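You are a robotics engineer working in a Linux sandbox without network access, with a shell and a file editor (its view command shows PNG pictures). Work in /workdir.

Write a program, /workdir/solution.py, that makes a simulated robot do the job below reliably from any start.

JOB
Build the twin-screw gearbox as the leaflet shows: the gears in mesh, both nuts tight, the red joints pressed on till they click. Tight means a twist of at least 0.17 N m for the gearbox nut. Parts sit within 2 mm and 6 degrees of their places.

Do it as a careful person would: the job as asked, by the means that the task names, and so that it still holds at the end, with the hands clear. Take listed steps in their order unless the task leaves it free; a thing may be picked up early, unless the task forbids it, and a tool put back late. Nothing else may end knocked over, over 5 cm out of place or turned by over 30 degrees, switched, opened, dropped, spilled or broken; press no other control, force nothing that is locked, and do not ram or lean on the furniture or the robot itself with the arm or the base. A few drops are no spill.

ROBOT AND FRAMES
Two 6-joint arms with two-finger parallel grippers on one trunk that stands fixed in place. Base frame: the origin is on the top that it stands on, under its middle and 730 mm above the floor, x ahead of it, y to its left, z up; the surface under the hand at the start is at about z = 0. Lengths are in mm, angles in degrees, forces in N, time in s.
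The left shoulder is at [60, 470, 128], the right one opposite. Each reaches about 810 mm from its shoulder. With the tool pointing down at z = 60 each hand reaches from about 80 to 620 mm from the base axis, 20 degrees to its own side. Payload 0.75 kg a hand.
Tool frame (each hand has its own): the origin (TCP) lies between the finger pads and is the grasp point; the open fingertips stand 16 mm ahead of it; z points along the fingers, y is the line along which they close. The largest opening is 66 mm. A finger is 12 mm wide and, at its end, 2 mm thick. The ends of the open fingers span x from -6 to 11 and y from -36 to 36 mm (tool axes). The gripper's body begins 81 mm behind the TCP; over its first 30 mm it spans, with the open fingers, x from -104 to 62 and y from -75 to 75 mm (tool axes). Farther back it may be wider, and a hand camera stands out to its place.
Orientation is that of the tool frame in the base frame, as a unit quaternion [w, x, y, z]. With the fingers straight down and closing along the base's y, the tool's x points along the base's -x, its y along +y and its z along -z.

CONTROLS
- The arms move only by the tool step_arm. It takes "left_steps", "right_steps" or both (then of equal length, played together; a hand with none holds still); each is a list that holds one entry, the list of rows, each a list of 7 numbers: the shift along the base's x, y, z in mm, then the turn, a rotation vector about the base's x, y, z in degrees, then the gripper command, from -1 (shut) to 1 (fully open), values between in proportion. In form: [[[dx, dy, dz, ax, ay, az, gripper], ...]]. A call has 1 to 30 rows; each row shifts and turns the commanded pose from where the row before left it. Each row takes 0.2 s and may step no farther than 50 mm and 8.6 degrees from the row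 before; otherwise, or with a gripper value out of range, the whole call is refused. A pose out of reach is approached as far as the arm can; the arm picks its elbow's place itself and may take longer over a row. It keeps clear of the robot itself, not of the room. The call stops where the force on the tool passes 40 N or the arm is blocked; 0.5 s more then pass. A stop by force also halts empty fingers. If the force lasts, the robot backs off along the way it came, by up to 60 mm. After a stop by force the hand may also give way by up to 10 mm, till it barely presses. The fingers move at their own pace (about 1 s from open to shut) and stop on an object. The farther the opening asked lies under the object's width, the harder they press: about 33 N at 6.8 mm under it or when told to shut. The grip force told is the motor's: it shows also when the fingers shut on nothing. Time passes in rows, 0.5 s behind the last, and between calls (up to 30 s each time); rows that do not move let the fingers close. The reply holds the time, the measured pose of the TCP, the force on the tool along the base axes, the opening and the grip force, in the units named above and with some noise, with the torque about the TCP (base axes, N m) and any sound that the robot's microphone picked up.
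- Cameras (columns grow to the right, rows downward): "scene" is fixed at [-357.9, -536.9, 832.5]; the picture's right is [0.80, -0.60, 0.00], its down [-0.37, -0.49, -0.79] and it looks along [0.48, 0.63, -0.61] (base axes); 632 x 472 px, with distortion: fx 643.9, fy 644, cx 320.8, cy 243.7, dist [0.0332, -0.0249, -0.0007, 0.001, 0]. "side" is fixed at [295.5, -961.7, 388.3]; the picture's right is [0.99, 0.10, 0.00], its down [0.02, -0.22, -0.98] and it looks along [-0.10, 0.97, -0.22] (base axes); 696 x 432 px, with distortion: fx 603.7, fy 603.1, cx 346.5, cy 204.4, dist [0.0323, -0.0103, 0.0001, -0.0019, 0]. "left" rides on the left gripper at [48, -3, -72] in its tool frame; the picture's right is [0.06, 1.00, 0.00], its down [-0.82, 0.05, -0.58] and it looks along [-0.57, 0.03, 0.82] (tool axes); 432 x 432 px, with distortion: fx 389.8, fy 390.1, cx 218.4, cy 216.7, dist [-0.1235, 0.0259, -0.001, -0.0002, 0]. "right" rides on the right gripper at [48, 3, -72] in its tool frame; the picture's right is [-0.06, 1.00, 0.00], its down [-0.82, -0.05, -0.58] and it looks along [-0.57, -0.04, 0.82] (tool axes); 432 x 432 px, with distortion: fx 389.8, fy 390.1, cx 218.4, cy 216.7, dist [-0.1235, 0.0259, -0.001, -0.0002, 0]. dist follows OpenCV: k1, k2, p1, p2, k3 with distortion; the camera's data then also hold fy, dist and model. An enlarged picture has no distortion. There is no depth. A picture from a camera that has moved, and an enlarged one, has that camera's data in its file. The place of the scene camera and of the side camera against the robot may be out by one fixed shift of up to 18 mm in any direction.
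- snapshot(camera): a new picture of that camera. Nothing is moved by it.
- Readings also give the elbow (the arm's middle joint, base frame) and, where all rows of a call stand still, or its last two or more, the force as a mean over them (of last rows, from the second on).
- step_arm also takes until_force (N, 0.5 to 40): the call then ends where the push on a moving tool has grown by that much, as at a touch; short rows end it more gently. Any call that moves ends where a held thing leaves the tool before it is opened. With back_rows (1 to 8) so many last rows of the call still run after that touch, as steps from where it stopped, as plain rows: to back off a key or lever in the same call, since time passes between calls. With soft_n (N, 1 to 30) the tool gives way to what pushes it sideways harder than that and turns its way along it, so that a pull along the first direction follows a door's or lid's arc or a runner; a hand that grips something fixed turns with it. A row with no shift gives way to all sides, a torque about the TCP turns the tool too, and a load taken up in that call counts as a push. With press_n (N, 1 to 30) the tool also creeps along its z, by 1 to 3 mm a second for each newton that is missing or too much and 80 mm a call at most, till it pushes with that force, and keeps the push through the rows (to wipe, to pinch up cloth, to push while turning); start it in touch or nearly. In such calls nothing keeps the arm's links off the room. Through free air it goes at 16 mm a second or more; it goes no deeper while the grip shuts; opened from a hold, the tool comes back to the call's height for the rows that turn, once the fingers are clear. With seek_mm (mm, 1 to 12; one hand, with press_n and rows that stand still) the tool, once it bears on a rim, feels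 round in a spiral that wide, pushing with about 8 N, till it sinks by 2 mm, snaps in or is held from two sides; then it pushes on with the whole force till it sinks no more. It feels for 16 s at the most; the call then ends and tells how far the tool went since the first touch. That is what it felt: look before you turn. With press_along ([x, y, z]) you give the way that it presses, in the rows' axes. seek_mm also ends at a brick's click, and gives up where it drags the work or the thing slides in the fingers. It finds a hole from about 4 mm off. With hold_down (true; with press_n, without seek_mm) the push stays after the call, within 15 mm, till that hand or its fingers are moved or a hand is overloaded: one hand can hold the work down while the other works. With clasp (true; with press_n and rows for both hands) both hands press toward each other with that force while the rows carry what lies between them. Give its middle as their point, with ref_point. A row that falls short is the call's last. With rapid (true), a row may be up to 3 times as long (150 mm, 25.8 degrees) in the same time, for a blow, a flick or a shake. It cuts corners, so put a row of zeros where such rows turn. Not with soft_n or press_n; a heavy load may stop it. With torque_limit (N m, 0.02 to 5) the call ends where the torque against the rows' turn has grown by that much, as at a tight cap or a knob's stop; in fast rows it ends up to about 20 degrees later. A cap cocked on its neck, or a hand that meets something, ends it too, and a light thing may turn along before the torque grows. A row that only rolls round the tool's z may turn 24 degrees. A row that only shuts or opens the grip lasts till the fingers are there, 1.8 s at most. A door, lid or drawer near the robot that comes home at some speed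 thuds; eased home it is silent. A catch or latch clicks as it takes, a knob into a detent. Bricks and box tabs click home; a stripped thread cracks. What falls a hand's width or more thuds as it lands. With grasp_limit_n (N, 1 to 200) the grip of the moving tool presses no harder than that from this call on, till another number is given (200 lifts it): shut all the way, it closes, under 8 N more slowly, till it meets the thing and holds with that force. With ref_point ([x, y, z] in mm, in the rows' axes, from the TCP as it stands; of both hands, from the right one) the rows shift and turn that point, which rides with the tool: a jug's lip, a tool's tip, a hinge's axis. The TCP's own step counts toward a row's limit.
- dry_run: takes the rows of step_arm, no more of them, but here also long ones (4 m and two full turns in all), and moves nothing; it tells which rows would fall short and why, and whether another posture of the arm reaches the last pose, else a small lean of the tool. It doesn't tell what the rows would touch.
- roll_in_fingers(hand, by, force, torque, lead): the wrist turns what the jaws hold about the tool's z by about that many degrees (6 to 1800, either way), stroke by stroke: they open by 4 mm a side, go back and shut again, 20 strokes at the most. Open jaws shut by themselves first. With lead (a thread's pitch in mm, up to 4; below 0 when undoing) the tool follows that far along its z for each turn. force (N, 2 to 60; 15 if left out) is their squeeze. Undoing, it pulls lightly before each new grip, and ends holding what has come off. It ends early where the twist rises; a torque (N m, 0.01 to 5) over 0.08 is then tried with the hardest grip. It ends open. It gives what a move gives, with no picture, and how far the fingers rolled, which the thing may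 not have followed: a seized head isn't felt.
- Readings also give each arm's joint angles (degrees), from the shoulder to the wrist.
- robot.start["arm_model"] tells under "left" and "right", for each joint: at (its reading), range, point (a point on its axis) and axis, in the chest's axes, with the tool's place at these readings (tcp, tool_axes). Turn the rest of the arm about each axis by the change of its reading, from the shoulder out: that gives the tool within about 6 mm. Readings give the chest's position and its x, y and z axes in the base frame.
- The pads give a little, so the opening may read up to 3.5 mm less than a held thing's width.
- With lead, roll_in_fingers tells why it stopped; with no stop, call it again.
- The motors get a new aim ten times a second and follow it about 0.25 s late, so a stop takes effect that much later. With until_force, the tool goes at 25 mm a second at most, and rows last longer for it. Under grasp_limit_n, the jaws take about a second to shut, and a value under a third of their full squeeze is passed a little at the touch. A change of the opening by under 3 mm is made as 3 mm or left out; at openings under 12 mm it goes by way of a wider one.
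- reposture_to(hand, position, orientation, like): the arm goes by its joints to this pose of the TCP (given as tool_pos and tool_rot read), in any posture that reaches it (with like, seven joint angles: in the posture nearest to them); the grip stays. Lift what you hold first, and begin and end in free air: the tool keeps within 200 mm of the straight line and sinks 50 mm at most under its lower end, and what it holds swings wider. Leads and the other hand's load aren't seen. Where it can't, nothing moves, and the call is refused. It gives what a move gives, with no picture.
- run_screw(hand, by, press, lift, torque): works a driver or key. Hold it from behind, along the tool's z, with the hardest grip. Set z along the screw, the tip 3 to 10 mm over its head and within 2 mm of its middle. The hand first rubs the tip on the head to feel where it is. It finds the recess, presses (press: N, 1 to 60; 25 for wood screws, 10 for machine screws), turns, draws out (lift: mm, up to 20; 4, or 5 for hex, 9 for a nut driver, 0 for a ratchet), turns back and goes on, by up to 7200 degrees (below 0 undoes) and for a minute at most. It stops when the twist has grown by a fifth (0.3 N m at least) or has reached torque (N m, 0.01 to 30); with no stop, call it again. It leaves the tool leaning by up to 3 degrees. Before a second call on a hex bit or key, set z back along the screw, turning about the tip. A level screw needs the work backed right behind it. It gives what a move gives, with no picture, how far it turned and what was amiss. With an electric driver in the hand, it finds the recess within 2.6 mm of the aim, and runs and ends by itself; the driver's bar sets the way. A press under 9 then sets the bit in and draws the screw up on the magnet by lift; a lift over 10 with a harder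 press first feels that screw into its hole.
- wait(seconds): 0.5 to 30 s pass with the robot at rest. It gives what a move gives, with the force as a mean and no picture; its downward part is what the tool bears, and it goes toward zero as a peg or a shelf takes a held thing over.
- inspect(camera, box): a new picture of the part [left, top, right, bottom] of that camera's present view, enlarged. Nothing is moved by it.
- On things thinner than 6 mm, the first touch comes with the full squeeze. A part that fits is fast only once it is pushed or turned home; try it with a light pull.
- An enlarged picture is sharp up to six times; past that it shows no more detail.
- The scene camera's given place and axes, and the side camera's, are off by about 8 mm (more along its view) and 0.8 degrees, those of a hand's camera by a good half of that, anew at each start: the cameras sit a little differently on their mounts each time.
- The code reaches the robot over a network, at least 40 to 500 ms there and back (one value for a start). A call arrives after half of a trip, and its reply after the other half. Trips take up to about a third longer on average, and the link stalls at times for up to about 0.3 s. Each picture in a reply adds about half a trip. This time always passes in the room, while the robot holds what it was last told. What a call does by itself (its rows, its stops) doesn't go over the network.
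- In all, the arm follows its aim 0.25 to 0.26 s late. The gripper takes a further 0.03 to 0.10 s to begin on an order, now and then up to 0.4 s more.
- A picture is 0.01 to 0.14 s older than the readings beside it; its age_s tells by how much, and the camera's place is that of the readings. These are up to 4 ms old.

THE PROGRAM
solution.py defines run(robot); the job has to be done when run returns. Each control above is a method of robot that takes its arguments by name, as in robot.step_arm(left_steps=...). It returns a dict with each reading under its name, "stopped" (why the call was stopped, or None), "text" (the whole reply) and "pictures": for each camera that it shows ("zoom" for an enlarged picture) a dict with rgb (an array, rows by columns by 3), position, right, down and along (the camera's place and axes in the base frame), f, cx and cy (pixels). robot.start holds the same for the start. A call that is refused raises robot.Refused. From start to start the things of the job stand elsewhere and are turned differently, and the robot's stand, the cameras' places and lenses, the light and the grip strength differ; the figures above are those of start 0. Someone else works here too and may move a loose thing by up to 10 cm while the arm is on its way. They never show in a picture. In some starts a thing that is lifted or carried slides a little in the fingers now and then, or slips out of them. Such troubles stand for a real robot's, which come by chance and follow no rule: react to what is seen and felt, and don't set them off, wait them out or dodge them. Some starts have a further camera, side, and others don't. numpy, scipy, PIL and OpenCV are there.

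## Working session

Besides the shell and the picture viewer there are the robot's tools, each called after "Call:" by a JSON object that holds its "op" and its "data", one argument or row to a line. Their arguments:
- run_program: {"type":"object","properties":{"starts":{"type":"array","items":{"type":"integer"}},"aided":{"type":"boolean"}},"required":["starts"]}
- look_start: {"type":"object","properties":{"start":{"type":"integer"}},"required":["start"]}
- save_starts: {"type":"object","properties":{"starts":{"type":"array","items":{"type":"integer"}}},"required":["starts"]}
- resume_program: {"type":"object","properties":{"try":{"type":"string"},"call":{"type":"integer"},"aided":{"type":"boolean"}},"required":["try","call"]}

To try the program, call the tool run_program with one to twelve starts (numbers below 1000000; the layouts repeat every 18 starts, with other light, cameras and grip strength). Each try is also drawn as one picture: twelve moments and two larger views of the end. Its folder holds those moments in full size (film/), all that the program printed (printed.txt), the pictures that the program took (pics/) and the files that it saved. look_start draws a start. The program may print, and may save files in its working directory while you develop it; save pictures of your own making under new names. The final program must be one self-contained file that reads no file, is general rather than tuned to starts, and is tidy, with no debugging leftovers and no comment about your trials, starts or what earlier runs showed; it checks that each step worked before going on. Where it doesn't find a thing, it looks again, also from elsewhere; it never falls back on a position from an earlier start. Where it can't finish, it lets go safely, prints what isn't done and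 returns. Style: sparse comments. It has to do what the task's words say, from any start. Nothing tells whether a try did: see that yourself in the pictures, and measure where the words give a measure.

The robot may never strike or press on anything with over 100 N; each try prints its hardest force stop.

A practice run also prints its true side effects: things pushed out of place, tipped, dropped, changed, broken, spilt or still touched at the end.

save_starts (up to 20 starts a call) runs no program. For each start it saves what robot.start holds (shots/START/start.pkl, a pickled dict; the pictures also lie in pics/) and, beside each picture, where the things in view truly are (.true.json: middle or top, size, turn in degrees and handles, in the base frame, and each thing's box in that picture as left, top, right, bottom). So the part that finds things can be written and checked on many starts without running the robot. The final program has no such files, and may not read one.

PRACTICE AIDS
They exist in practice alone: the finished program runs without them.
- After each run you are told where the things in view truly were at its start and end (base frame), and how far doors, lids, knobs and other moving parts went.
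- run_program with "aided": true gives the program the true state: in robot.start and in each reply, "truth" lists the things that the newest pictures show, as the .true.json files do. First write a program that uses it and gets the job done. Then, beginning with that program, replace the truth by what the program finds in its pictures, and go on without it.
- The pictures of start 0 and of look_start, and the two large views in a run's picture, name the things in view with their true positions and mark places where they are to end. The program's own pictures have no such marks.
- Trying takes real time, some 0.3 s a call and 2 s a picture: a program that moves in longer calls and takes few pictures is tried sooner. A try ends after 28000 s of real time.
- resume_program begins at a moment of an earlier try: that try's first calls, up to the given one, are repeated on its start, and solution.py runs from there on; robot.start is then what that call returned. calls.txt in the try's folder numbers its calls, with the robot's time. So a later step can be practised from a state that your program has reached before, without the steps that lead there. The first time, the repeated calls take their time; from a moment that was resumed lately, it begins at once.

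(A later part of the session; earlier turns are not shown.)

```bash
cd /workdir && cat src/e_table.py src/f_plan.py
```

```text
# ---------------------------------------------------------------- the table and what lies on it

def colours(rgb):
    """Each pixel's redness, blueness and brightness against the green table's, as logarithms."""
    r, g, b = np.log(cv2.GaussianBlur(rgb.astype(np.float32), (0, 0), 0.8) + 8).transpose(2, 0, 1)
    features = np.dstack([r - g, b - g, g])
    green = (2 * g - r - b > 0.14) & (g > np.log(45))
    if green.mean() < 0.03:
        return None
    return features - np.median(features[green], axis=0)


def table_mask(tint):
    return (np.hypot(tint[..., 0], tint[..., 1]) < 0.11) & (abs(tint[..., 2] + 0.1) < 0.6)


def finger_mask(view):
    mask = np.zeros(view.size[::-1], np.uint8)
    for side, (_, T) in zip(FINGERS, view.fingers):
        corners = view.project(apply(T, finger_section(side, 0) + finger_section(side, 55)))
        cv2.fillConvexPoly(mask, cv2.convexHull(corners.clip(-5000, 5000).astype(np.int32)), 1)
    return cv2.dilate(mask, np.ones((7, 7))) > 0


CELL = 5.0
GRID = np.stack(np.meshgrid(np.arange(-250, 850, CELL), np.arange(-650, 950, CELL), indexing='ij'), -1)


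def from_above(view, image, height=0):
    """The image's values at the grid's cells; nan where it does not show them."""
    points = np.dstack([GRID, np.full(GRID.shape[:2], height)])
    pixels = view.project(points).astype(np.float32)
    image = np.where(finger_mask(view), np.nan, image).astype(np.float32)
    out = cv2.remap(image, pixels, None, cv2.INTER_NEAREST, borderValue=np.nan)
    return np.where(np.linalg.norm(points - view.camera[:3, 3], axis=2) < 800, out, np.nan)


def distance_inside(mask):
    return cv2.distanceTransform(mask.astype(np.uint8), cv2.DIST_L2, 5) * CELL


def find_base(view):
    """The fit of the gearbox's base in a picture of the table, and the pose it was fitted from; or None."""
    tint = colours(view.rgb)
    if tint is None:
        return None
    covered = from_above(view, table_mask(tint), 45) == 0
    depth = cv2.GaussianBlur(distance_inside(covered), (0, 0), 2)
    found = []
    for i, j in zip(*np.nonzero((depth >= cv2.dilate(depth, np.ones((9, 9)))) & (depth > 20) & (depth < 85))):
        near = GRID[(depth > 0.6 * depth[i, j]) & (np.linalg.norm(GRID - GRID[i, j], axis=2) < 110)]
        along = np.linalg.eigh(np.cov(near.T))[1][:, 1]
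        guess = shift(*near.mean(0), 0) @ turn(Z, wrap(heading(along) - 90, 180))
        seen = fit([view], [Body(BASE, guess)], spread((22, 22, 18), (3, 3, 7)), about=apply(guess, (0, 0, 45)), tries=24)
        if seen.count > 90:
            found.append((seen, guess))
    best = max(found, key=lambda f: f[0].score, default=None)
    return best if best and best[0].score > 0.5 else None


def disc(radius):
    return cv2.getStructuringElement(cv2.MORPH_ELLIPSE, (2 * int(radius) + 1,) * 2)


def spot_parts(view, tint):
    """(merit, kind, place) for each patch that has a part's colour and size and lies on the table."""
    table, free = table_mask(tint), ~finger_mask(view)
    free[:3], free[-3:], free[:, :3], free[:, -3:] = False, False, False, False
    tints, scale = np.r_[[kind.tint for kind in KINDS], OTHER_TINTS], np.array([1, 1, 0.2], np.float32)
    nearest = np.argmin([(((tint - t) * scale) ** 2).sum(2) for t in tints], 0)
    nearest[nearest == KINDS.index(NUT)] = KINDS.index(LARGE_GEAR)
    spots = []
    for mask in [~table] + [~table & (nearest == k) for k in range(len(KINDS))]:
        mask = cv2.morphologyEx(cv2.morphologyEx(np.uint8(mask & free), cv2.MORPH_OPEN, disc(1)), cv2.MORPH_CLOSE, disc(2))
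        count, labels, stats, centres = cv2.connectedComponentsWithStats(mask)
        for label in range(1, count):
            eye, (left, top, wide, high, area) = view.camera[:3, 3], stats[label]
            mm = norm(view.on_plane(centres[label], 12) - eye) / view.f
            if not 130 < area * mm ** 2 < 11000 or mm * view.f > 650:
                continue
            window = np.s_[max(top - 25, 0):top + high + 25, max(left - 25, 0):left + wide + 25]
            blob = np.uint8(labels[window] == label)
            around = cv2.dilate(blob, disc(3 + 7 / mm)) > cv2.dilate(blob, disc(1 + 3 / mm))
            whole = free[window][cv2.dilate(blob, disc(2)) > 0].all()
            misses = np.linalg.norm((np.median(tint[window][blob > 0], 0) - tints) * scale, axis=1)
            misses[:len(KINDS)] += [0.12 * np.log(area * mm ** 2 / kind.area) ** 2 * (kind is not BAR) for kind in KINDS]
            bare = (table & free)[window][around].mean()
            if misses.argmin() < len(KINDS) and misses.min() < 0.25:
                kind = KINDS[misses.argmin()]
                if 0.33 < area * mm ** 2 / kind.area < 2.6 and (bare > 0.25 if kind is BAR else bare > 0.45 and whole):
                    place = view.on_plane(centres[label], min(0.7 * kind.height, 22) + 12 * (kind is BAR))
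                    spots.append((bare * (1 - 3 * misses.min()) * (1 if whole else 0.3), kind, place * (1, 1, 0)))
    kept = []
    for spot in sorted(spots, key=lambda spot: -spot[0]):
        if all(norm(spot[2] - other[2]) > (100 if spot[1] is other[1] is BAR else min(other[1].radius, 24) + 4) for other in kept):
            kept.append(spot)
    return kept


class Part:
    """A loose part: its pose on the table, or while it is carried its hold, the pose in the tool frame."""

    def __init__(self, kind, place, merit):
        self.kind, self.merit, self.hold = kind, merit, None
        self.pose = shift(place) @ kind.rests[0]

    @property
    def place(self):
        return apply(self.pose, self.kind.middle) * (1, 1, 0)

    @property
    def body(self):
        return Body(self.kind.shape, self.pose)


def footprint(points, margin):
    mask = np.zeros(GRID.shape[:2], np.uint8)
    cv2.fillConvexPoly(mask, cv2.convexHull(np.int32(np.rint((points[:, :2] - GRID[0, 0]) / CELL))[:, ::-1].copy()), 1)
    return distance_inside(mask == 0) <= margin


def cells(points):
    return tuple(np.rint((points[..., :2] - GRID[0, 0]) / CELL).clip(0, np.array(GRID.shape[:2]) - 1).astype(int).T)


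class Scene:
    """What is known of the table: the base with the parts built in, the loose parts, and where it is bare."""

    def __init__(self):
        self.base, self.mounted, self.parts = None, [], []
        self.bare, self.gaps = np.zeros(GRID.shape[:2], bool), {}
        self.walls = np.array([[-190, -600], [640, 555.0]])    # corners of the space known to be free of walls

    def assembly(self, base=None):
        base = self.base if base is None else base
        return [] if base is None else [Body(BASE, base)] + [Body(kind.toothless, base @ T) for kind, T in self.mounted]

    def take_in(self, view):
        tint = colours(view.rgb)
        if tint is None:
            return
        bare = from_above(view, cv2.erode(np.uint8(table_mask(tint)), disc(1))) == 1
        bare = cv2.morphologyEx(np.uint8(bare), cv2.MORPH_OPEN, disc(1)) > 0
        self.bare |= bare
        self.gaps = {}
        wide = distance_inside(self.bare) > 25
        if wide.any():
            self.walls[1, 1] = max(self.walls[1, 1], GRID[wide][:, 1].max() + 10)
        unmatched = list(self.parts)
        for merit, kind, place in spot_parts(view, tint):
            if (abs(apply(inv(self.base), place)[:2]) < (36, 104)).all() or norm(place) < 70:
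                continue
            twins = [part for part in unmatched if part.kind is kind and norm(part.place - place) < 1.2 * kind.radius + 15]
            if twins:
                part = min(twins, key=lambda part: norm(part.place - place))
                unmatched.remove(part)
                if merit > 0.6 * part.merit:
                    part.pose = shift(place - part.place) @ part.pose
                part.merit = max(part.merit, merit)
            else:
                self.parts.append(Part(kind, place, merit))
        gone = distance_inside(bare)
        self.parts = [part for part in self.parts if part not in unmatched or gone[cells(part.place)] < 12]

    def take_away(self, part):
        self.parts.remove(part)
        if part.kind is not BAR:
            self.bare |= footprint(apply(part.pose, part.kind.corners), 6)
        self.gaps = {}

    def put(self, part):
        self.parts.append(part)
        self.gaps = {}

    def gap_maps(self, spare):
        """For each cell how far it is to the nearest low thing and to the nearest tall thing, the base aside."""
        if spare not in self.gaps:
            free = self.bare | footprint(apply(self.base, box_corners((-40, -108, 0), (40, 108, 0))), 15)
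            if spare:
                free |= footprint(apply(spare.pose, spare.kind.corners), 20 + 0.2 * spare.kind.height)
            low = distance_inside(~free)
            self.gaps[spare] = distance_inside(free) - CELL / 2, (distance_inside(low < 42) - 42).clip(0)
        return self.gaps[spare]

    def distance(self, points, spare=None):
        """How far the points are from everything but the table and the spare part."""
        gap = np.minimum(points[:, :2] - self.walls[0], self.walls[1] - points[:, :2]).min(1)
        for shape, T in self.assembly() + [part.body for part in self.parts if part is not spare and part.merit > 0.5]:
            near = np.linalg.norm(points - T[:3, 3], axis=1) < (230 if shape in (BASE, BAR.shape) else 140)
            if near.any():
                gap[near] = np.minimum(gap[near], shape.distance(apply(inv(T), points[near])))
        if self.bare.any():
            (low, tall), cell, z = self.gap_maps(spare), cells(points), points[:, 2]
            gap = np.minimum(gap, np.maximum(low[cell], z - 22))
            gap = np.minimum(gap, np.maximum(tall[cell] + 0.4 * (z - 110).clip(0), z - 265))
        return gap


# ---------------------------------------------------------------- choosing poses and ways

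def tool_turn(yaw, tilt=0):
    """Fingers down; a tilt above 0 points them toward the camera's side."""
    return turn(Z, yaw) @ DOWN @ turn(Y, tilt)


HAND = np.array([(54, 0, -80, 15), (0, -55, -100, 24), (0, 0, -100, 28), (0, 55, -100, 24), (-84, 0, -128, 27),
                 (-45, 0, -138, 18), (0, 0, -145, 38), (0, 0, -200, 42)], float)
FINGER_POINTS = np.array([[[*np.add(a, b) / 2, 0.12 * back] for back in (0, 4, 9, 16, 25, 37, 52, 70)
                           for a, b in itertools.combinations_with_replacement(finger_section(side, back), 2)]
                          for side in (-1, 1)])
FINGER_POINTS[..., 3] *= 0.3
STAND = Shape(drums=[(60, 470, -50, 92, 106), (60, -470, -50, 92, 106), (0, 0, -50, 62, 54)])
MAST = np.array([(12, 0, 60), (-133, 0, 545)], float)

Choice = namedtuple('Choice', 'cost posture tag')


def to_segment(points, a, b):
    share = ((points - a) @ (b - a) / ((b - a) @ (b - a))).clip(0, 1)
    return np.linalg.norm(points - a - np.outer(share, b - a), axis=1)


class Planner:
    """Chooses postures and ways that keep the arms clear of the scene."""

    def __init__(self, scene):
        self.scene = scene
        self.random, self.whim = np.random.default_rng(0), 0    # whim varies the choices after a failure

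    def room(self, arm, postures, width=None, spare=None, loaded=True):
        """The least gap between the arm and anything else at each of the postures, up to 60 mm.

        With a width, the hand is at work: its fingers may come closer, and their gaps count threefold.
        """
        width, closeness = (arm.width, 1) if width is None else (width, 3)
        hand = np.vstack([HAND] + [points + (0, side * width / 2, 0, 0) for side, points in zip((-1, 1), FINGER_POINTS)])
        load = apply(arm.load.hold, arm.load.kind.corners) if arm.load and loaded else np.zeros((0, 3))
        radii = np.r_[hand[:, 3], np.zeros(len(load)), np.full(5, 38)]
        balls, gaps = [], []
        for q in postures:
            T, _, joints = arm.chain(q)
            balls.append(np.r_[apply(T, np.r_[hand[:, :3], load]), np.linspace(joints[2], joints[4], 5)])
            T, _, joints = arm.linkage.chain(q)
            read = apply(T, hand[1:, :3])
            own = np.min([STAND.distance(read), to_segment(read, *MAST) - 22, to_segment(read, *joints[1:3]) - 46], 0)
            gaps.append(min((own - hand[1:, 3]).min(), (balls[-1][:len(HAND), 2] - HAND[:, 3]).min()))
        balls = np.vstack(balls)
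        gap = np.minimum(self.scene.distance(balls, spare), to_segment(balls, *MAST) - 18)
        gap = (gap.reshape(len(postures), -1) - radii) * np.where(radii < 5, closeness, 1)
        return np.minimum(gap.min(1), gaps).clip(None, 60)

    def best_posture(self, arm, choices, wanted, rise=0, **options):
        """Of (cost, tool pose, tag) choices the cheapest that has room and is in reach, also from `rise` above."""
        best = None
        choices = [(cost + self.whim * self.random.random(), T, tag) for cost, T, tag in choices]
        for cost, T, tag in sorted(choices, key=lambda choice: choice[0]):
            if best and cost >= best.cost:
                break
            q = arm.joints_for(T)
            above = arm.joints_for(shift(0, 0, rise) @ T, q) if rise and q is not None else q
            if above is None:
                continue
            gap = self.room(arm, [q], **options)[0]
            stretch = max(0, (44 if rise else 26) - min(q[2], above[2]))
            cost += max(0, wanted - gap) / wanted * 10 + max(0, abs(q[5]) - 110) / 20 + stretch / 3
            if gap > 0 and (not best or cost < best.cost):
                best = Choice(cost, above, tag)
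        return best

    def raised(self, arm, q, height):
        """A posture like q with the tool at least at that height, drawn in as far as that needs."""
        T = arm.chain(q)[0]
        inward = unit((arm.shoulder - T[:3, 3]) * (1, 1, 0))
        for back in (0, 20, 40, 70, 100, 140, 180, -40, -80, -130):
            higher = arm.joints_for(shift(Z * max(0, height - T[2, 3]) + inward * back) @ T, q)
            if higher is not None and higher[2] > 25 and higher[1] > -15:
                return higher
        return q

    def travel(self, arm, goal):
        """Goes to a posture by the lowest way that has room."""
        ends = self.room(arm, [arm.q, goal]).clip(None, 22) - 2
        best = None
        for height in (0, 110, 150, 190, 230, 270, 320):
            way = [arm.q, self.raised(arm, arm.q, height), self.raised(arm, goal, height), goal] if height else [arm.q, goal]
            steps = np.vstack([np.linspace(a, b, int((abs(b - a) / (2.5, 2.5, 3, 6, 6, 10)).max()) + 2) for a, b in zip(way, way[1:])])
            places = np.array([arm.linkage.chain(q)[0][:3, 3] for q in steps])
            away = np.linalg.norm(places[:, None] - places[[0, -1]], axis=2)
            spare = (self.room(arm, steps) - np.minimum((ends + 0.1 * away).min(1), 20)).min()
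            if not best or spare > best[0]:
                best = spare, way
            if spare >= 0:
                break
        arm.follow(best[1][1:])

    def aimed(self, arm, target, distance, T):
        """The tool's pose, turned like T, from which its camera has the target well in view."""
        camera = T @ arm.mount
        return shift(target - apply(camera, distance * unit((0, -0.14, 1)))) @ T

    def blind(self, arm, T, target):
        """The share of the target's surroundings that the base hides from the camera at a tool pose."""
        eye, points = apply(T, arm.mount[:3, 3]), target + box_corners((-12, -12, 0), (12, 12, 10))
        if self.scene.base is None:
            return 0
        to_base = inv(self.scene.base)
        return BASE.hides(apply(to_base, points), apply(to_base, eye), 1).mean()

    def viewpoint(self, arm, target, distance, avoid=None, best_tilt=30):
        """A posture for a look at the target; `avoid` is a place from which it has been looked at."""
        choices = []
        for yaw, tilt, share in itertools.product(range(0, 360, 30), (30, 15, 0, -15), (1, 0.8, 1.3)):
            T = self.aimed(arm, target, distance * share, tool_turn(yaw, tilt))
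            cost = abs(best_tilt - tilt) / 5 + 15 * abs(1 - share) + angle_between(T[:3, 0], arm.tool[:3, 0]) / 45
            if avoid is not None:
                cost += max(0, 1 - norm(apply(T, arm.mount[:3, 3]) - avoid) / (0.6 * distance)) * 12
            choices.append((cost + 25 * self.blind(arm, T, target), T, None))
        return self.best_posture(arm, choices, 40)

    def park(self, arm):
        swing = 15 * np.sign(arm.shoulder[1]) * (arm.name == 'left')
        self.travel(arm, arm.joints_for(turn(Z, -swing, arm.shoulder) @ shift(*arm.shoulder[:2] + (250, 0), 320) @ DOWN))
```

```bash
cd /workdir && cat src/g_look.py src/h_handle.py
```

```text
# ---------------------------------------------------------------- finding things

SEARCH = GRID[::4, ::4].reshape(-1, 2)
SEARCH = np.pad(SEARCH[((SEARCH > (-130, -330)) & (SEARCH < (660, 720))).all(1)], ((0, 0), (0, 1)))
IN_REACH = ((SEARCH[:, :2] > (-60, -250)) & (SEARCH[:, :2] < (570, 610))).all(1)


def outline_box(T, kind, margin):
    corners = apply(T, kind.corners)
    return np.vstack([corners + margin * way for way in (*np.eye(3), *-np.eye(3))])


def stands(T):
    return abs(T[2, 2]) > 0.97


def fit_part(views, kind, start, modes, others=()):
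    """The score and the pose of a part near a starting pose; its teeth may stand in any way."""
    about, phases, found = apply(start, kind.middle), [0], []
    if 0 < kind.period < 90:
        modes, phases = np.c_[modes, spread(0, (0, 0, kind.period / 6), start)], (0, -1, 1)
    for phase in phases:
        T = start @ turn(Z, phase * kind.period / 3)
        seen = fit(views, [Body(kind.shape, T)], modes, others, about, tries=6)
        found.append((seen.score * (seen.count > 40), seen.motion @ T))
    return max(found, key=lambda f: f[0])


class Finder(Planner):
    """Calibrates the arms on the base, and finds the loose parts with the hands' cameras."""

    def __init__(self, robot):
        super().__init__(Scene())
        self.left, self.right = self.arms = [Arm(robot, name) for name in ('left', 'right')]
        self.working, self.outlooks = self.right, []
        self.unseen = np.ones(len(SEARCH))

    def go(self, arm, posture):
        """Takes an arm to a posture once the other one is out of its way."""
        if self.working is not arm:
            self.park(self.working)
            self.working = arm
        self.travel(arm, posture)

    def covered(self, arm, q):
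        camera = arm.chain(q)[0] @ arm.mount
        ahead = apply(inv(camera), SEARCH)
        inside = (abs(ahead[:, :2]) < ahead[:, 2:] * (0.38, 0.5)).all(1) & (ahead[:, 2] < 560)
        to_base = inv(self.scene.base)
        inside[inside] = ~BASE.hides(apply(to_base, SEARCH[inside]), apply(to_base, camera[:3, 3]), 8)
        return inside

    def sight_base(self, arm, view):
        centre = apply(self.scene.base, (0, 0, PLATE))
        seen = fit([view], self.scene.assembly(), arm.doubt(centre), about=centre, tries=24)
        if seen.score > 0.55 and seen.count > 80:
            arm.learn(seen, centre)
            return True
        return False

    def glance(self, arm):
        """Takes a whole picture and notes what it shows."""
        picture = arm.picture()
        view = arm.view(picture, arm.q, arm.width)
        if self.sight_base(arm, view):
            view = arm.view(picture, arm.q, arm.width)
        self.scene.take_in(view)
        self.unseen[self.covered(arm, arm.q)] *= 0.1

    def first_sight(self, arm):
        """Looks down on the table till the arm's camera shows the base."""
        mounted, place = False, None
        for target in ((290, 130, 0), (290, 20, 0), (260, 240, 0), (380, 130, 0), (200, 80, 0), (300, -90, 0)):
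            if self.scene.base is not None:
                target = self.scene.base[:3, 3] - 100 * Y
            best = self.viewpoint(arm, np.array(target), 430, place)
            if best:
                self.go(arm, best.posture)
                place = apply(arm.tool, arm.mount[:3, 3])
                mounted = mounted or arm.find_mount()
                found = mounted and find_base(arm.look())
                if found:
                    return found
        raise Failed(f'the {arm.name} camera does not show the base')

    def calibrate(self, arm):
        seen, guess = self.first_sight(arm)
        found, scene = seen.motion @ guess, self.scene
        if scene.base is None:
            scene.base = shift(*found[:2, 3], 0) @ turn(Z, heading(found[:3, 0]))
        found = found @ turn(Z, 180 * (found[:3, 0] @ scene.base[:3, 0] < 0))
        arm.learn(seen._replace(motion=found @ inv(scene.base)), apply(found, (0, 0, 45)))
        centre, shots = apply(scene.base, (0, 0, PLATE)), []
        for yaw, tilt, distance in ((0, 0, 260), (-50, 10, 220), (-110, -5, 210), (-20, -20, 230), (30, 15, 210), (70, -10, 230), (120, 5, 220)):
            turns = [(more, tool_turn(heading(centre - arm.shoulder) + yaw, tilt - more)) for more in (0, 15, 30)]
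            best = self.best_posture(arm, [(more / 8, self.aimed(arm, centre, distance, T), None) for more, T in turns], 30)
            if best and best.cost < 8:
                self.go(arm, best.posture)
                shots.append((arm.picture(), arm.q, arm.width))
                self.sight_base(arm, arm.view(*shots[-1]))
        if arm is self.left:
            scene.base = arm.anchor() @ scene.base
        for x, y, yaw, tilt in itertools.product(range(-40, 600, 100), range(-260, 660, 100), (0, 90, 180, 270), (25, 0)):
            target = np.array([x, y, 0])
            q = arm.joints_for(self.aimed(arm, target, 400, tool_turn(heading(target - arm.shoulder) + yaw, tilt)))
            if q is not None and q[1] > -32 and q[2] > 25 and abs(q[5]) < 125:
                self.outlooks.append((arm, q, self.covered(arm, q) * (1 if tilt else 0.7)))
        return shots

    def explore(self, interest, least):
        """Looks from where most of the interesting places that are not yet seen come into view."""
        def gain(outlook):
            arm, q, covered = outlook
            return covered @ (interest * self.unseen) * (1 if arm is self.working else 0.3) / (1 + abs(q - arm.q).max() / 400)
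        for outlook in sorted(self.outlooks, key=gain, reverse=True):
            arm, q, covered = outlook
            if covered @ (interest * self.unseen) > least and self.room(arm, [q])[0] > 15:
                self.outlooks = [other for other in self.outlooks if other is not outlook]
                self.go(arm, q)
                self.glance(arm)
                return True
        return False

    def survey(self):
        shots = [(arm, shot) for arm in self.arms for shot in self.calibrate(arm)]
        while self.explore(IN_REACH, 45):
            pass
        for arm, shot in shots:
            self.scene.take_in(arm.view(*shot))

    def refit(self, view, kind, start, mm, degrees):
        """Fits a part that rests on the table."""
        modes = spread((mm, mm, 2), (1, 1, 0 if stands(start) and kind is not BAR else degrees))
        if not stands(start):
            modes = np.c_[modes, spread(0, 3, start)[:, :2]]
        return fit_part([view], kind, start, modes, self.scene.assembly())

    def examine(self, arm, part):
        """Finds in a close picture how the part rests; returns whether it is there."""
        kind, best = part.kind, (0, None)
        view = arm.look(part.place + box_corners((-1, -1, 0), (1, 1, 1)) * (*[max(kind.radius, kind.height / 2) + 8] * 2, kind.height))
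        for rest in kind.rests:
            if best[0] > 0.55 and not stands(rest):
                continue
            for yaw in [0] if stands(rest) and kind is not BAR else range(0, 180 if kind.two_way else 360, 20):
                found = self.refit(view, kind, shift(part.place) @ turn(Z, yaw) @ rest, 6 + kind.radius / 4, 9)
                best = max(best, found, key=lambda f: f[0])
        if best[0] < (0.45 if part.merit > 0.5 else 0.58):
            return False
        part.pose, part.merit, self.scene.gaps = best[1], 1.0, {}
        return True

    def arm_for(self, place):
        return self.left if norm((place - self.left.shoulder)[:2]) < max(620, norm((place - self.right.shoulder)[:2])) else self.right

    def locate(self, part):
        """Has a close look at a part, if need be from two sides; returns whether it is there."""
        place = None
        for _ in range(2):
            arm = self.arm_for(part.place)
            best = self.viewpoint(arm, part.place, 330 if part.kind is BAR else 220, place, 30 if part.kind is BAR else 0)
            if best:
                self.go(arm, best.posture)
                place = apply(arm.tool, arm.mount[:3, 3])
                self.glance(arm)
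                if part not in self.scene.parts:
                    return False
                if self.examine(arm, part):
                    return True
        self.scene.parts.remove(part)
        return False

    def find(self, kind, near):
        """A loose part of that kind with its pose; the search spreads from a place where one may be."""
        self.unseen[:] = 1
        for _ in range(24):
            parts = [part for part in self.scene.parts if part.kind is kind]
            part = max(parts, key=lambda part: min(part.merit, 0.6) - norm(part.place - near) / 3000, default=None)
            interest = np.exp(-0.5 * (np.linalg.norm(SEARCH - near, axis=1) / 110) ** 2) + 0.02 + 0.03 * IN_REACH
            if part and (part.merit > 0.5 or interest @ self.unseen < 0.4 * interest.sum()):
                if self.locate(part):
                    return part
                near = part.place if part.merit > 0.5 else near
            elif not self.explore(interest, 0):
                break
        raise Failed(f'no {kind.name} was found')


# ---------------------------------------------------------------- picking up and putting down

REACH_IN = 3.0    # how far the fingertips go beyond the middle of the contact
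OPENING = 15.0    # how much wider than a part the fingers open
TIPS = np.array(finger_section(1, 0))
SPOTS = SEARCH[((SEARCH[:, :2] > (60, -220)) & (SEARCH[:, :2] < (520, 500))).all(1)]

Grasp = namedtuple('Grasp', 'cost arm hold posture pose')


class Lost(Failed):
    """The part is no longer in the fingers, or not where it was seen."""


def nominal_hold(arm, kind, lean):
    """A part's pose in the tool frame; with the part upright the tool is tilted by lean."""
    pad = -arm.errors[18] if kind is NUT else PAD
    return shift(pad, 0, TIP - REACH_IN) @ turn(Y, -lean) @ inv(DOWN) @ shift(0, 0, -kind.grip)


def spins(kind):
    return np.arange(0, 359, kind.period or 15)


def tilt_of(T):
    return angle_between(T[:3, 2], -Z)


def above_table(T):
    return shift(0, 0, max(0, 1.5 - apply(T, TIPS)[:, 2].min())) @ T


def headroom(kind, T):
    """How far above its grip the hand has to be to pass over a part."""
    return apply(T, kind.corners)[:, 2].max() - apply(T, (0, 0, kind.grip))[2] + 18


def rolled_level(T):
    """A lying part's pose, turned about its own axis till its y is level and its x points down."""
    side = unit(np.cross(Z, T[:3, 2]))
    return pose(np.c_[np.cross(side, T[:3, 2]), side, T[:3, 2]], T[:3, 3])


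def grasp_poses(part):
    """The part's pose, turned in each of the ways in which the fingers can close across it."""
    kind = part.kind
    if stands(part.pose):
        T = aligned(part.pose, Z * np.sign(part.pose[2, 2]))
        T = shift(apply(part.pose, kind.middle) - apply(T, kind.middle)) @ T
        return [T @ turn(Z, spin) for spin in spins(kind)]
    poses = [rolled_level(part.pose)]
    if kind.two_way:
        poses.append(rolled_level(part.pose @ turn(Y, 180, kind.middle)))
    return [T @ turn(Z, spin) for T in poses for spin in (0, 180)]


class Handler(Finder):
    """Picks parts up, and moves them on the table."""

    def best_grasp(self, arm, part, lean):
        hold, choices = nominal_hold(arm, part.kind, lean), []
        for P in grasp_poses(part):
            T = above_table(P @ inv(hold))
            if tilt_of(T) < 52:
                choices.append((tilt_of(T) / 12 + 6 * self.blind(arm, shift(25 * Z) @ T, part.place), T, P))
        best = choices and self.best_posture(arm, choices, 12, headroom(part.kind, choices[0][2]), width=part.kind.width + OPENING, spare=part)
        return best and Grasp(best.cost, arm, hold, best.posture, best.tag)

    def holding(self, arm):
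        return -4 < arm.width - arm.load.kind.width < 2

    def fit_hold(self, arm, views, mm, degrees, others):
        """Finds how the part sits in the fingers; returns whether the pictures show it."""
        part, tool = arm.load, arm.tool
        contact = apply(tool, (PAD, 0, TIP - REACH_IN))
        start = tool @ part.hold
        modes = transfer(apply(start, part.kind.middle) - contact) @ spread((mm, 0.4, mm), (1, degrees, 1), tool)
        score, T = fit_part(views, part.kind, start, modes, others)
        if score > 0.42:
            part.hold = inv(tool) @ T
        return score > 0.42

    def check_hold(self, arm, views=(), others=()):
        kind = arm.load.kind
        if not self.holding(arm):
            raise Lost(f'the {kind.name} is not in the fingers')
        if views and self.fit_hold(arm, views, 1.5, 4, others):
            return
        views = [arm.look(outline_box(arm.tool @ arm.load.hold, kind, 8))]
        if not any(self.fit_hold(arm, views, mm, degrees, others) for mm, degrees in ((1.5, 4), (4, 12))):
            raise Failed(f'the {kind.name} does not show in the fingers')

    def pick(self, part, grasp, lift=22):
        kind, arm, start = part.kind, grasp.arm, grasp.pose
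        arm.grip = opening_command(kind.width + OPENING)
        self.go(arm, grasp.posture)
        score, T = self.refit(arm.look(outline_box(start, kind, 8)), kind, start, 3, 4)
        say(' pick', score, difference(T, start))
        if score < 0.42:
            raise Lost(f'the {kind.name} is not where it was')
        part.pose = T
        start = min(grasp_poses(part), key=lambda P: norm(difference(P, start)))
        target = above_table(start @ inv(grasp.hold))
        if norm(difference(target, arm.tool)[:2]) > 3:
            arm.move_to(shift(0, 0, headroom(kind, start)) @ target, (3, 6))
        arm.move_to(shift(0, 0, 7) @ target)
        if not arm.move_to(target, (1.5, 1.3), 5) and norm(difference(target, arm.tool)[:3]) > 3:
            raise Failed(f'the fingers do not get down to the {kind.name}')
        say(' at', difference(arm.tool, target))
        arm.set_opening(0)
        part.hold = inv(arm.tool) @ start
        part.hold = shift(0, -apply(part.hold, (0, 0, kind.grip))[1], 0) @ part.hold
        arm.load = part
        if not self.holding(arm):
            self.let_go(arm)
            raise Lost(f'the fingers missed the {kind.name}')
        self.scene.take_away(part)
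        arm.move_to(shift(0, 0, lift) @ arm.tool)
        self.check_hold(arm)
        say(' hold', difference(part.hold, grasp.hold), arm.width)

    def let_go(self, arm):
        """Opens the fingers and draws them up clear of the part."""
        arm.relax()
        part, arm.load = arm.load, None
        part.pose = arm.tool @ part.hold
        arm.set_opening(max(part.kind.width + 10, 18))
        rise = apply(part.pose, part.kind.corners)[:, 2].max() - apply(arm.tool, TIPS)[:, 2].min() + 14
        arm.move_to(shift(0, 0, rise) @ arm.tool)

    def free_spots(self, arm, taker, part):
        """Places on the table, with their costs, where one hand can put a part for a hand to take it well."""
        reach = [np.linalg.norm((SPOTS - a.shoulder)[:, :2], axis=1) for a in (taker, arm)]
        gap = self.scene.distance(SPOTS + 10 * Z, part)
        to_base = BASE.distance(apply(inv(self.scene.base), SPOTS + 5 * Z))
        cost = (45 - gap).clip(0) / 4 + (80 - to_base).clip(0) / 12 + np.linalg.norm(SPOTS - part.place, axis=1) / 150
        cost += (abs(reach[0] - 385) - 145).clip(0) / 8 + (reach[1] - 550).clip(0) / 30
        cost += (170 - np.linalg.norm(SPOTS, axis=1)).clip(0) / 10 + 1000 * (gap < part.kind.width / 2 + 8)
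        return [(cost[k], SPOTS[k]) for k in np.argsort(cost)[:16] if cost[k] < 1000]

    def best_rest(self, arm, taker, part, hold):
        """Where to put a part down, upright if that can be."""
        kind, choices, spots = part.kind, [], self.free_spots(arm, taker, part)
        rests = [(0, UPRIGHT)] + [(9, rest @ turn(Z, spin)) for rest in kind.rests for spin in (0, 180) if abs(rest[2, 2]) < 0.1]
        for more, rest in rests:
            tilt = tilt_of(rest @ inv(hold))
            for (cost, spot), yaw in itertools.product(spots if tilt < 58 else [], range(0, 360, 30)):
                P = shift(spot) @ turn(Z, yaw) @ rest
                if kind is BAR:
                    cost += max(0, 15 - self.scene.distance(apply(P, kind.corners), part).min())
                if more:
                    cost += angle_between(P[:3, 2], (taker.shoulder - spot) * (1, 1, 0)) / 30
                choices.append((more + cost + tilt / 12, P @ inv(hold), P))
        return self.best_posture(arm, choices, 12, 25, width=kind.width + OPENING, spare=part, loaded=False)

    def put_down(self, arm, taker):
        part = arm.load
        best = self.best_rest(arm, taker, part, part.hold)
        if not best:
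            raise Failed(f'there is no place for the {part.kind.name}')
        say(' put down at', best.tag[:3, 3], best.tag[:3, 2], best.cost)
        self.go(arm, best.posture)
        self.check_hold(arm)
        arm.move_to(shift(0, 0, 6) @ best.tag @ inv(part.hold))
        arm.push_to(shift(0, 0, -2.5) @ best.tag @ inv(part.hold))
        say(' down', difference(arm.tool @ part.hold, best.tag), arm.force)
        self.let_go(arm)
        part.pose = best.tag
        self.scene.put(part)
```

```bash
cd /workdir && cat src/i_build.py exp3.py dbg.py t_plan.py ck.sh
```

```text
# ---------------------------------------------------------------- building

# seat: the part's pose on the base; gates: the heights over it at which the part meets a pin or a hole
Step = namedtuple('Step', 'kind seat gates')
THREAD, PITCH = 6.1, 1.0    # a nut slides down its stud to this height, where its thread takes
TWIST = 0.29    # N m as read; the wrist's friction takes up to 0.06 of it


def leaflet():
    def pair(kind, y, z, *gates):
        return [Step(kind, shift(0, side * y, z), gates) for side in (-1, 1)]
    return [*pair(BUSH, HOLES, 67, 7), *pair(LARGE_GEAR, HOLES, 68, 14), *pair(SMALL_GEAR, PINS, 82, 17, 10.5),
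            *pair(SLEEVE, STUDS, PLATE, 48.2), Step(BAR, shift(0, 0, 102) @ turn(Z, 90), (20.3,)),
            *pair(NUT, STUDS, 110, 12.2), *pair(BUSH, HOLES, 103, 29, 7), *pair(JOINT, HOLES, 120, 12)]


def hover_height(step):
    return step.gates[0] + 14 + 10 * (step.kind is BAR)


def mesh(kind, T):
    """The way a gear's teeth stand, as a complex number that is the same for all four gears when they mesh."""
    side = np.sign(T[1, 3])
    sense = side if kind is SMALL_GEAR else -side
    return side * np.exp(2j * np.pi * sense * heading(T[:3, 0]) / kind.period), sense


class Insertion:
    """Takes a held part down to its seat, by the base's pose as the hand's camera last showed it."""

    def __init__(self, builder, arm, step, seat):
        self.builder, self.scene, self.arm, self.part = builder, builder.scene, arm, arm.load
        self.kind, self.gates, self.seat, self.base = step.kind, step.gates, seat, builder.scene.base
        self.hover, self.stop = hover_height(step), THREAD * (step.kind is NUT)

    def tool_at(self, height):
        return self.base @ shift(0, 0, height) @ self.seat @ inv(self.part.hold)

    @property
    def error(self):
        return difference(inv(self.base) @ self.arm.tool @ self.part.hold, self.seat)

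    def sight_base(self, views, modes, others=()):
        place = apply(self.base @ self.seat, np.zeros(3))
        seen = fit(views, self.scene.assembly(self.base), modes, others, place, tries=12)
        say('  base', seen.score, seen.count, difference(seen.motion @ self.base @ self.seat, self.base @ self.seat))
        if seen.score > 0.45 and seen.count > 60:
            self.base = seen.motion @ self.base
            return True
        return False

    def sight(self, first=False):
        """Looks at the held part and the base together."""
        arm, part, mouth = self.arm, self.part, apply(self.base @ self.seat, (0, 0, self.gates[0]))
        views = [arm.look()] if first or self.kind is BAR else []
        if self.kind is not BAR:
            views.append(arm.look(np.r_[outline_box(arm.tool @ part.hold, self.kind, 4), mouth + box_corners((-20,) * 3, (20, 20, 0))]))
        before = part.hold
        self.builder.check_hold(arm, views[-1:], self.scene.assembly(self.base))
        say('  hold', difference(part.hold, before))
        held = [Body(self.kind.shape, arm.tool @ part.hold)]
        if not self.sight_base(views, arm.doubt(mouth) if first else spread(0.5, 0.1), held) and first:
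            raise Failed('the base does not show')
        if self.kind in GEARS:
            self.match_teeth(views, held)

    def match_teeth(self, views, held):
        """Turns the seat so that the gear's teeth fall between those of the gears that are in place."""
        wanted = 0
        for kind, T in self.scene.mounted:
            if kind in GEARS:
                score, seen = fit_part(views, kind, self.base @ T, spread(0.25, 0), held + self.scene.assembly(self.base))
                say('  teeth', kind.name, score, difference(seen, self.base @ T))
                if score > 0.35:
                    T[:3, :3] = turn(Z, heading((inv(self.base) @ seen)[:3, 0]))[:3, :3]
                wanted += mesh(kind, T)[0] / (T[1, 3] - self.seat[1, 3]) ** 2
        own, sense = mesh(self.kind, self.seat)
        self.seat = self.seat @ turn(Z, sense * np.angle(wanted / own) / (2 * np.pi) * self.kind.period)

    def line_up(self):
        self.arm.move_to(self.tool_at(self.hover - 7))
        self.sight()
        self.arm.move_to(self.tool_at(self.gates[0] + 2.5), (0.7, 2.5), 6)
        say('  line', self.error - (0, 0, self.gates[0], 0, 0, 0))

    def seek(self):
        self.arm.step([np.zeros(6)] * 2, press_n=6, seek_mm=3, press_along=[0, 0, -1])
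        say('  seek', self.error, self.arm.force, self.arm.reply['stopped'])

    def lower(self):
        """Returns whether the part has passed all its gates."""
        for gate in self.gates:
            if self.error[2] > gate - 3:
                self.arm.push_to(self.tool_at(gate - 5))
                say('  gate', gate, self.error, self.arm.force)
            if self.error[2] > gate - 2.5:
                self.seek()
            if self.error[2] > gate - 2.5 or not self.builder.holding(self.arm):
                return False
            self.base = shift(*apply(pose(self.base[:3, :3]), self.error[:3] * (1, 1, 0))) @ self.base
        self.arm.push_to(self.tool_at(self.stop - 2))
        say('  seat', self.error, self.arm.force, self.arm.width)
        return True

    def twist(self):
        return -np.array(self.arm.reply[self.arm.name + '_ft_torque']) @ self.arm.tool[:3, 2]

    def regrip(self, height):
        """Winds the wrist back and shuts the fingers on the nut, with the wrist's axis on the stud's."""
        arm = self.arm
        arm.follow([np.r_[arm.q[:5], 155]])
        self.part.hold = nominal_hold(arm, NUT, 0)
        self.seat = self.seat @ turn(Z, heading((inv(self.base @ self.seat) @ arm.tool @ self.part.hold)[:3, 0]))
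        arm.move_to(self.tool_at(height - 0.7), (0.8, 1.2), 6)
        arm.set_opening(0)
        say('  regrip', self.error - (0, 0, height, 0, 0, 0), arm.width)
        if not self.builder.holding(arm):
            raise Failed('the fingers missed the nut')

    def roll(self, angle, pace, sink=0.0):
        """Turns the wrist alone, following the thread; returns whether the twist stopped it."""
        arm = self.arm
        rates = joint_twists(*arm.linkage.chain(arm.command))
        goal = arm.command + np.linalg.solve(rates, [0, 0, -angle / 360 * PITCH - sink, 0, 0, 0]) - np.eye(6)[5] * angle
        return arm.send(list(np.linspace(arm.command, goal, int(angle / pace) + 2)[1:]), torque_limit=0.15)

    def tighten(self):
        """Winds the wrist on degree by degree; returns whether the nut stands the twist."""
        twists = []
        while len(twists) < 10:
            self.arm.send([self.arm.command - np.eye(6)[5] * (1 if len(twists) < 2 or twists[-1] < TWIST else 0)])
            twists.append(self.twist())
            if len(twists) > 1 and min(twists[-2:]) > TWIST:
                break
        say('  twists', np.array(twists), self.arm.q[5])
        return min(twists[-2:]) > TWIST or min(twists[-5:]) > TWIST - 0.05

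    def screw(self):
        arm, height = self.arm, THREAD
        for stroke in range(14):
            arm.relax()
            arm.set_opening(NUT.width + 11)
            self.regrip(max(height, 0))
            tight, sink = False, 2.0 * (stroke == 0)
            while arm.q[5] > -145 and not tight:
                before, free = arm.q[5], (height - 0.6) / PITCH * 360
                fast = free > 20
                stopped = self.roll(min(before + 155, free) if fast else before + 155, 6.9 if fast else 2, sink)
                height, sink = height - (before - arm.q[5]) / 360 * PITCH, 0
                say('  rolled', height, arm.q[5], self.error[:3], arm.force, self.twist(), arm.width)
                tight = stopped and self.tighten()
            if tight:
                return

    def press(self):
        arm = self.arm
        for force in (10, 20, 30):
            arm.step([np.zeros(6)] * 8, press_n=force, press_along=[0, 0, -1])
            say('  press', self.error, arm.force, arm.reply['stopped'], '|', arm.reply['text'][:200], [l for l in arm.reply['text'].split('\n') if 'click' in l])

    def run(self):
        self.sight(True)
        for _ in range(4):
            self.line_up()
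            through = self.lower()
            if through and self.kind is JOINT:
                self.press()
            self.sight()
            say('  seen', self.error)
            if through and self.error[2] < self.stop + 1.5:
                break
            self.arm.move_to(self.tool_at(self.hover))
        else:
            raise Failed(f'the {self.kind.name} does not go in')
        if self.kind is NUT:
            self.screw()
        self.builder.let_go(self.arm)
        place = self.base @ self.seat
        view = self.arm.look(outline_box(place, self.kind, 10))
        self.sight_base([view], spread(0.7, 0.15), [Body(self.kind.shape, place)])
        place = self.base @ self.seat
        score, T = fit_part([view], self.kind, place, spread((1, 1, 3), (2, 2, 0.5)), self.scene.assembly(self.base))
        say('  placed', score, difference(T, place))
        self.scene.mounted.append((self.kind, self.seat))


class Builder(Handler):
    def best_seating(self, arm, step, hold):
        choices = []
        for spin in spins(step.kind):
            seat = step.seat @ turn(Z, spin)
            T = self.scene.base @ seat @ inv(hold)
            inward = T[:3, 0] @ self.scene.base[:3, 1] * np.sign(seat[1, 3])
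            choices.append((tilt_of(T) / 6 - inward + (arm is self.right), T, seat))
        return self.best_posture(arm, choices, 6, hover_height(step), width=step.kind.width + 10, loaded=False)

    def seatings(self, step):
        """(cost, arm, lean) for each way of holding a part in which it can be put in, the cheapest first."""
        leans = [0] if step.kind is NUT else [0, 10, -10, 20, -20, 30, -30, 45, -45]
        found = [(self.best_seating(arm, step, nominal_hold(arm, step.kind, lean)), arm, lean) for arm in self.arms for lean in leans]
        if not any(best for best, _, _ in found):
            raise Failed(f'no hand reaches the place of the {step.kind.name}')
        return sorted([(best.cost, arm, lean) for best, arm, lean in found if best], key=lambda way: way[0])

    def plan(self, part, seatings, detour):
        """The best grasp, and whether it leads straight to the seat or to another place on the table."""
        least, plan = np.inf, None
        for cost, arm, lean in seatings:
            grasp = cost < least and self.best_grasp(arm, part, lean)
            if grasp and cost + grasp.cost < least:
                least, plan = cost + grasp.cost, (grasp, True)
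        cost, taker = seatings[0][0] + detour, seatings[0][1]
        for lean, arm in itertools.product((0, 15, -15, 30, -30, 45, -45, 90, -90, 135, -135), self.arms):
            grasp = cost < least and self.best_grasp(arm, part, lean)
            rest = grasp and cost + grasp.cost < least and self.best_rest(arm, taker, part, grasp.hold)
            if rest and cost + grasp.cost + rest.cost < least:
                least, plan = cost + grasp.cost + rest.cost, (grasp, False)
        if not plan:
            raise Failed(f'the {part.kind.name} cannot be grasped')
        say(part.kind.name, part.place, part.pose[:3, 2], plan[0].arm.name, 'direct' if plan[1] else 'MOVE', least, plan[0].cost, 'lean', wrap(heading(plan[0].hold[[2, 0], 2]) - 180), plan[0].posture)
        return plan

    def fetch(self, step):
        """Gets a part into a hand, by way of a better place on the table if need be; returns that arm."""
        seatings = self.seatings(step)
        taker = seatings[0][1]
        near = taker.shoulder * (1, 0.55, 0) + 200 * X
        for moves in range(4):
            part = self.find(step.kind, near)
            grasp, direct = self.plan(part, seatings, 6 + 10 * moves + 6 * (step.kind is JOINT))
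            self.pick(part, grasp)
            if direct:
                return grasp.arm
            self.put_down(grasp.arm, taker)
            near = part.place
        raise Failed(f'the {step.kind.name} cannot be taken the right way up')

    def insert(self, arm, step):
        best = self.best_seating(arm, step, arm.load.hold)
        if not best:
            raise Failed(f'the {step.kind.name} cannot be brought to its place')
        say(' insert', best.cost, best.posture)
        self.go(arm, best.posture)
        Insertion(self, arm, step, best.tag).run()


def experiment(robot):
    if 'BLOB' in globals(): B,k0=restore(robot,BLOB)
    else:
        B=Builder(robot);B.survey();k0=0
    for k,step in list(enumerate(leaflet()))[k0:]:
        checkpoint(B,k)
        arm=B.working if B.working.load else B.fetch(step)
        checkpoint(B,k)
        B.insert(arm,step)
    B.park(B.working)

# ======== development wrapper
import pickle, sys, time, traceback, os, io, base64, zlib
np.set_printoptions(precision=2, suppress=True, linewidth=200)
FITS, MOVES, TEXTS, _fit, _send = [], [], [], fit, Arm.send
def _who(n=2):
    f = sys._getframe(n); out = []
    while f and len(out) < 3 and f.f_code.co_name != 'run':
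        if f.f_code.co_name[0] != '<': out.append(f.f_code.co_name)
        f = f.f_back
    return '<'.join(out)
def _names():
    return {id(BASE): 'base', **{id(k.toothless): k.name + '-' for k in KINDS}, **{id(k.shape): k.name for k in KINDS}, **{id(s): 'finger' for s in FINGERS.values()}}
PICS = {}
def fit(views, bodies, modes, others=(), about=None, tries=8):
    r = _fit(views, bodies, modes, others, about, tries)
    N = _names(); pack = lambda bs, M=np.eye(4): [(N.get(id(s), '?'), M @ T) for s, T in bs]
    for v in views:
        if not hasattr(v, 'n'):
            v.n = len(PICS); PICS[v.n] = dict(jpg=cv2.imencode('.png', v.rgb)[1], f=v.f, c=v.centre, camera=v.camera, fingers=[T for _, T in v.fingers], call=CALLS[0])
    FITS.append(dict(who=_who(), views=[v.n for v in views], bodies=pack(bodies, r.motion), start=pack(bodies), others=pack(others), score=r.score, count=r.count, modes=modes, about=about))
    return r
def _dsend(self, commands, stride=36, **o):
    q0, c0 = self.q, self.command
    r = _send(self, commands, stride, **o)
    MOVES.append(dict(arm=self.name, who=_who(), q0=q0, c0=c0, commands=commands, q=self.q, stopped=r, force=self.force, o=o, call=CALLS[0], bearing=self.bearing(self.q)))
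    return r
Arm.send = _dsend
CALLS = [0]
class Counting:
    def __init__(self, robot): self._r = robot; self.start = robot.start; self.Refused = robot.Refused; self.clock = 0
    def __getattr__(self, n):
        def call(**k):
            CALLS[0] += 1
            r = getattr(self._r, n)(**k); self.clock = r.get("clock", self.clock)
            TEXTS.append((CALLS[0], n, {a: b for a, b in k.items() if 'steps' not in a}, r['text']))
            extra = {a: r[a] for a in r if 'sound' in a or 'heard' in a}
            if extra or r.get('stopped'): say('   !', n, r.get('stopped'), extra)
            return r
        return call
def say(*a): print('[%d]' % CALLS[0], *[round(float(x), 2) if isinstance(x, (float, np.floating)) else x for x in a], flush=True)
class _P(pickle.Pickler):
    def persistent_id(s, o):
        if isinstance(o, Kind): return 'K' + o.name
        if isinstance(o, Counting): return 'robot'
        if isinstance(o, type) and o.__name__ in globals() and globals()[o.__name__] is o: return 'C' + o.__name__
    def reducer_override(s, o):
        if type(o).__name__ in ('Builder', 'Arm', 'Scene', 'Part', 'Linkage'): return object.__new__, (type(o),), o.__dict__
        return NotImplemented
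def checkpoint(B, k):
    B.scene.gaps = {}
    f = io.BytesIO()
    for a in B.arms: a.reply = None; a.lens = {**a.lens, 'rgb': np.zeros_like(a.lens['rgb'])}
    _P(f).dump((B, k, CALLS[0])); open('ck_%02d_%d.pkl' % (k, CALLS[0]), 'wb').write(zlib.compress(f.getvalue()))
def restore(robot, blob):
    class U(pickle.Unpickler):
        def persistent_load(s, p): return robot if p == 'robot' else globals()[p[1:]] if p[0] == 'C' else {k.name: k for k in KINDS}[p[1:]]
    B, k, CALLS[0] = U(io.BytesIO(zlib.decompress(base64.b64decode(blob)))).load()
    return B, k
_main = experiment if 'experiment' in globals() else run
EXTRA = {}
def run(robot):
    robot = Counting(robot)
    try: _main(robot)
    except BaseException: traceback.print_exc(limit=-6, file=sys.stdout)
    pickle.dump(dict(fits=FITS, moves=MOVES, pics=PICS, texts=TEXTS, **EXTRA), open('log.pkl', 'wb'))
    print('calls', CALLS[0], 'clock', robot.clock, 'cpu %.0f' % time.process_time())
from dev import *
import time
def say(*a): OUT.append(a)
KN={'bronze bush':BUSH,'large gear':LARGE_GEAR,'small gear':SMALL_GEAR,'spacer sleeve':SLEEVE,'bearing bar':BAR,'gearbox nut':NUT,'drive joint':JOINT}
def truth(s):
    th={}
    for f in glob.glob(f'shots/{s}/pics/*.true.json'):
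        for t in json.load(open(f))['things']: th[(t['name'],tuple(t['centre']))]=t
    return list(th.values())
def world(s):
    class R: pass
    r=R();r.start=pickle.load(open(f'shots/{s}/start.pkl','rb'));B=Builder(r);th=truth(s);sc=B.scene
    sc.base=shift(*BASES[s],0);sc.bare[:]=((GRID>(-100,-600))&(GRID<(620,640))).all(2)
    for t in th:
        if t['name'] in KN:
            k=KN[t['name']];p=Part(k,np.array([*t['centre'][:2],0]),1);p.pose=shift(*t['centre'][:2],0)@turn(Z,t['yaw'])@k.rests[1 if k is LARGE_GEAR and t['tilt']>20 else 0];sc.parts.append(p)
            sc.bare&=~footprint(apply(p.pose,k.corners),8)
    sc.bare&=~footprint(apply(sc.base,box_corners((-40,-108,0),(40,108,0))),10)
    return B
if __name__=='__main__':
  BASES=pickle.load(open('bases.pkl','rb'))
  for s in map(int,sys.argv[1:]):
    B=world(s);line=[];t0=time.time()
    for step in leaflet():
        OUT=[]
        try:
            st=B.seatings(step);taker=st[0][1];near=taker.shoulder*(1,.55,0)+200*X
            part=min([p for p in B.scene.parts if p.kind is step.kind],key=lambda p:norm(p.place-near));txt=''
            for moves in range(4):
                g,d=B.plan(part,st,6+10*moves+6*(step.kind is JOINT));txt+='%s%+.0f(%.0f)'%(g.arm.name[0].upper(),OUT[-1][-2],OUT[-1][5])
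                if d: break
                part.pose=B.best_rest(g.arm,taker,part,g.hold).tag;B.scene.gaps={};txt+='>'
        except Failed as e: txt='FAIL '+str(e)
        except ValueError: line.append('none');continue
        B.scene.take_away(part);B.scene.mounted.append((step.kind,step.seat));line.append(step.kind.name[:2]+':'+txt.replace('L+0','').replace('L-0',''))
    print(s,BASES[s],'%.0fs'%(time.time()-t0),' '.join(line),flush=True)
#!/bin/sh
# ck.sh RUN NAME : append a checkpoint to solution.py
f=$(ls runs/$1/ck_$2.pkl | head -1); echo $f
echo "BLOB='$(base64 -w0 $f)'" >> solution.py; wc -c solution.py
```

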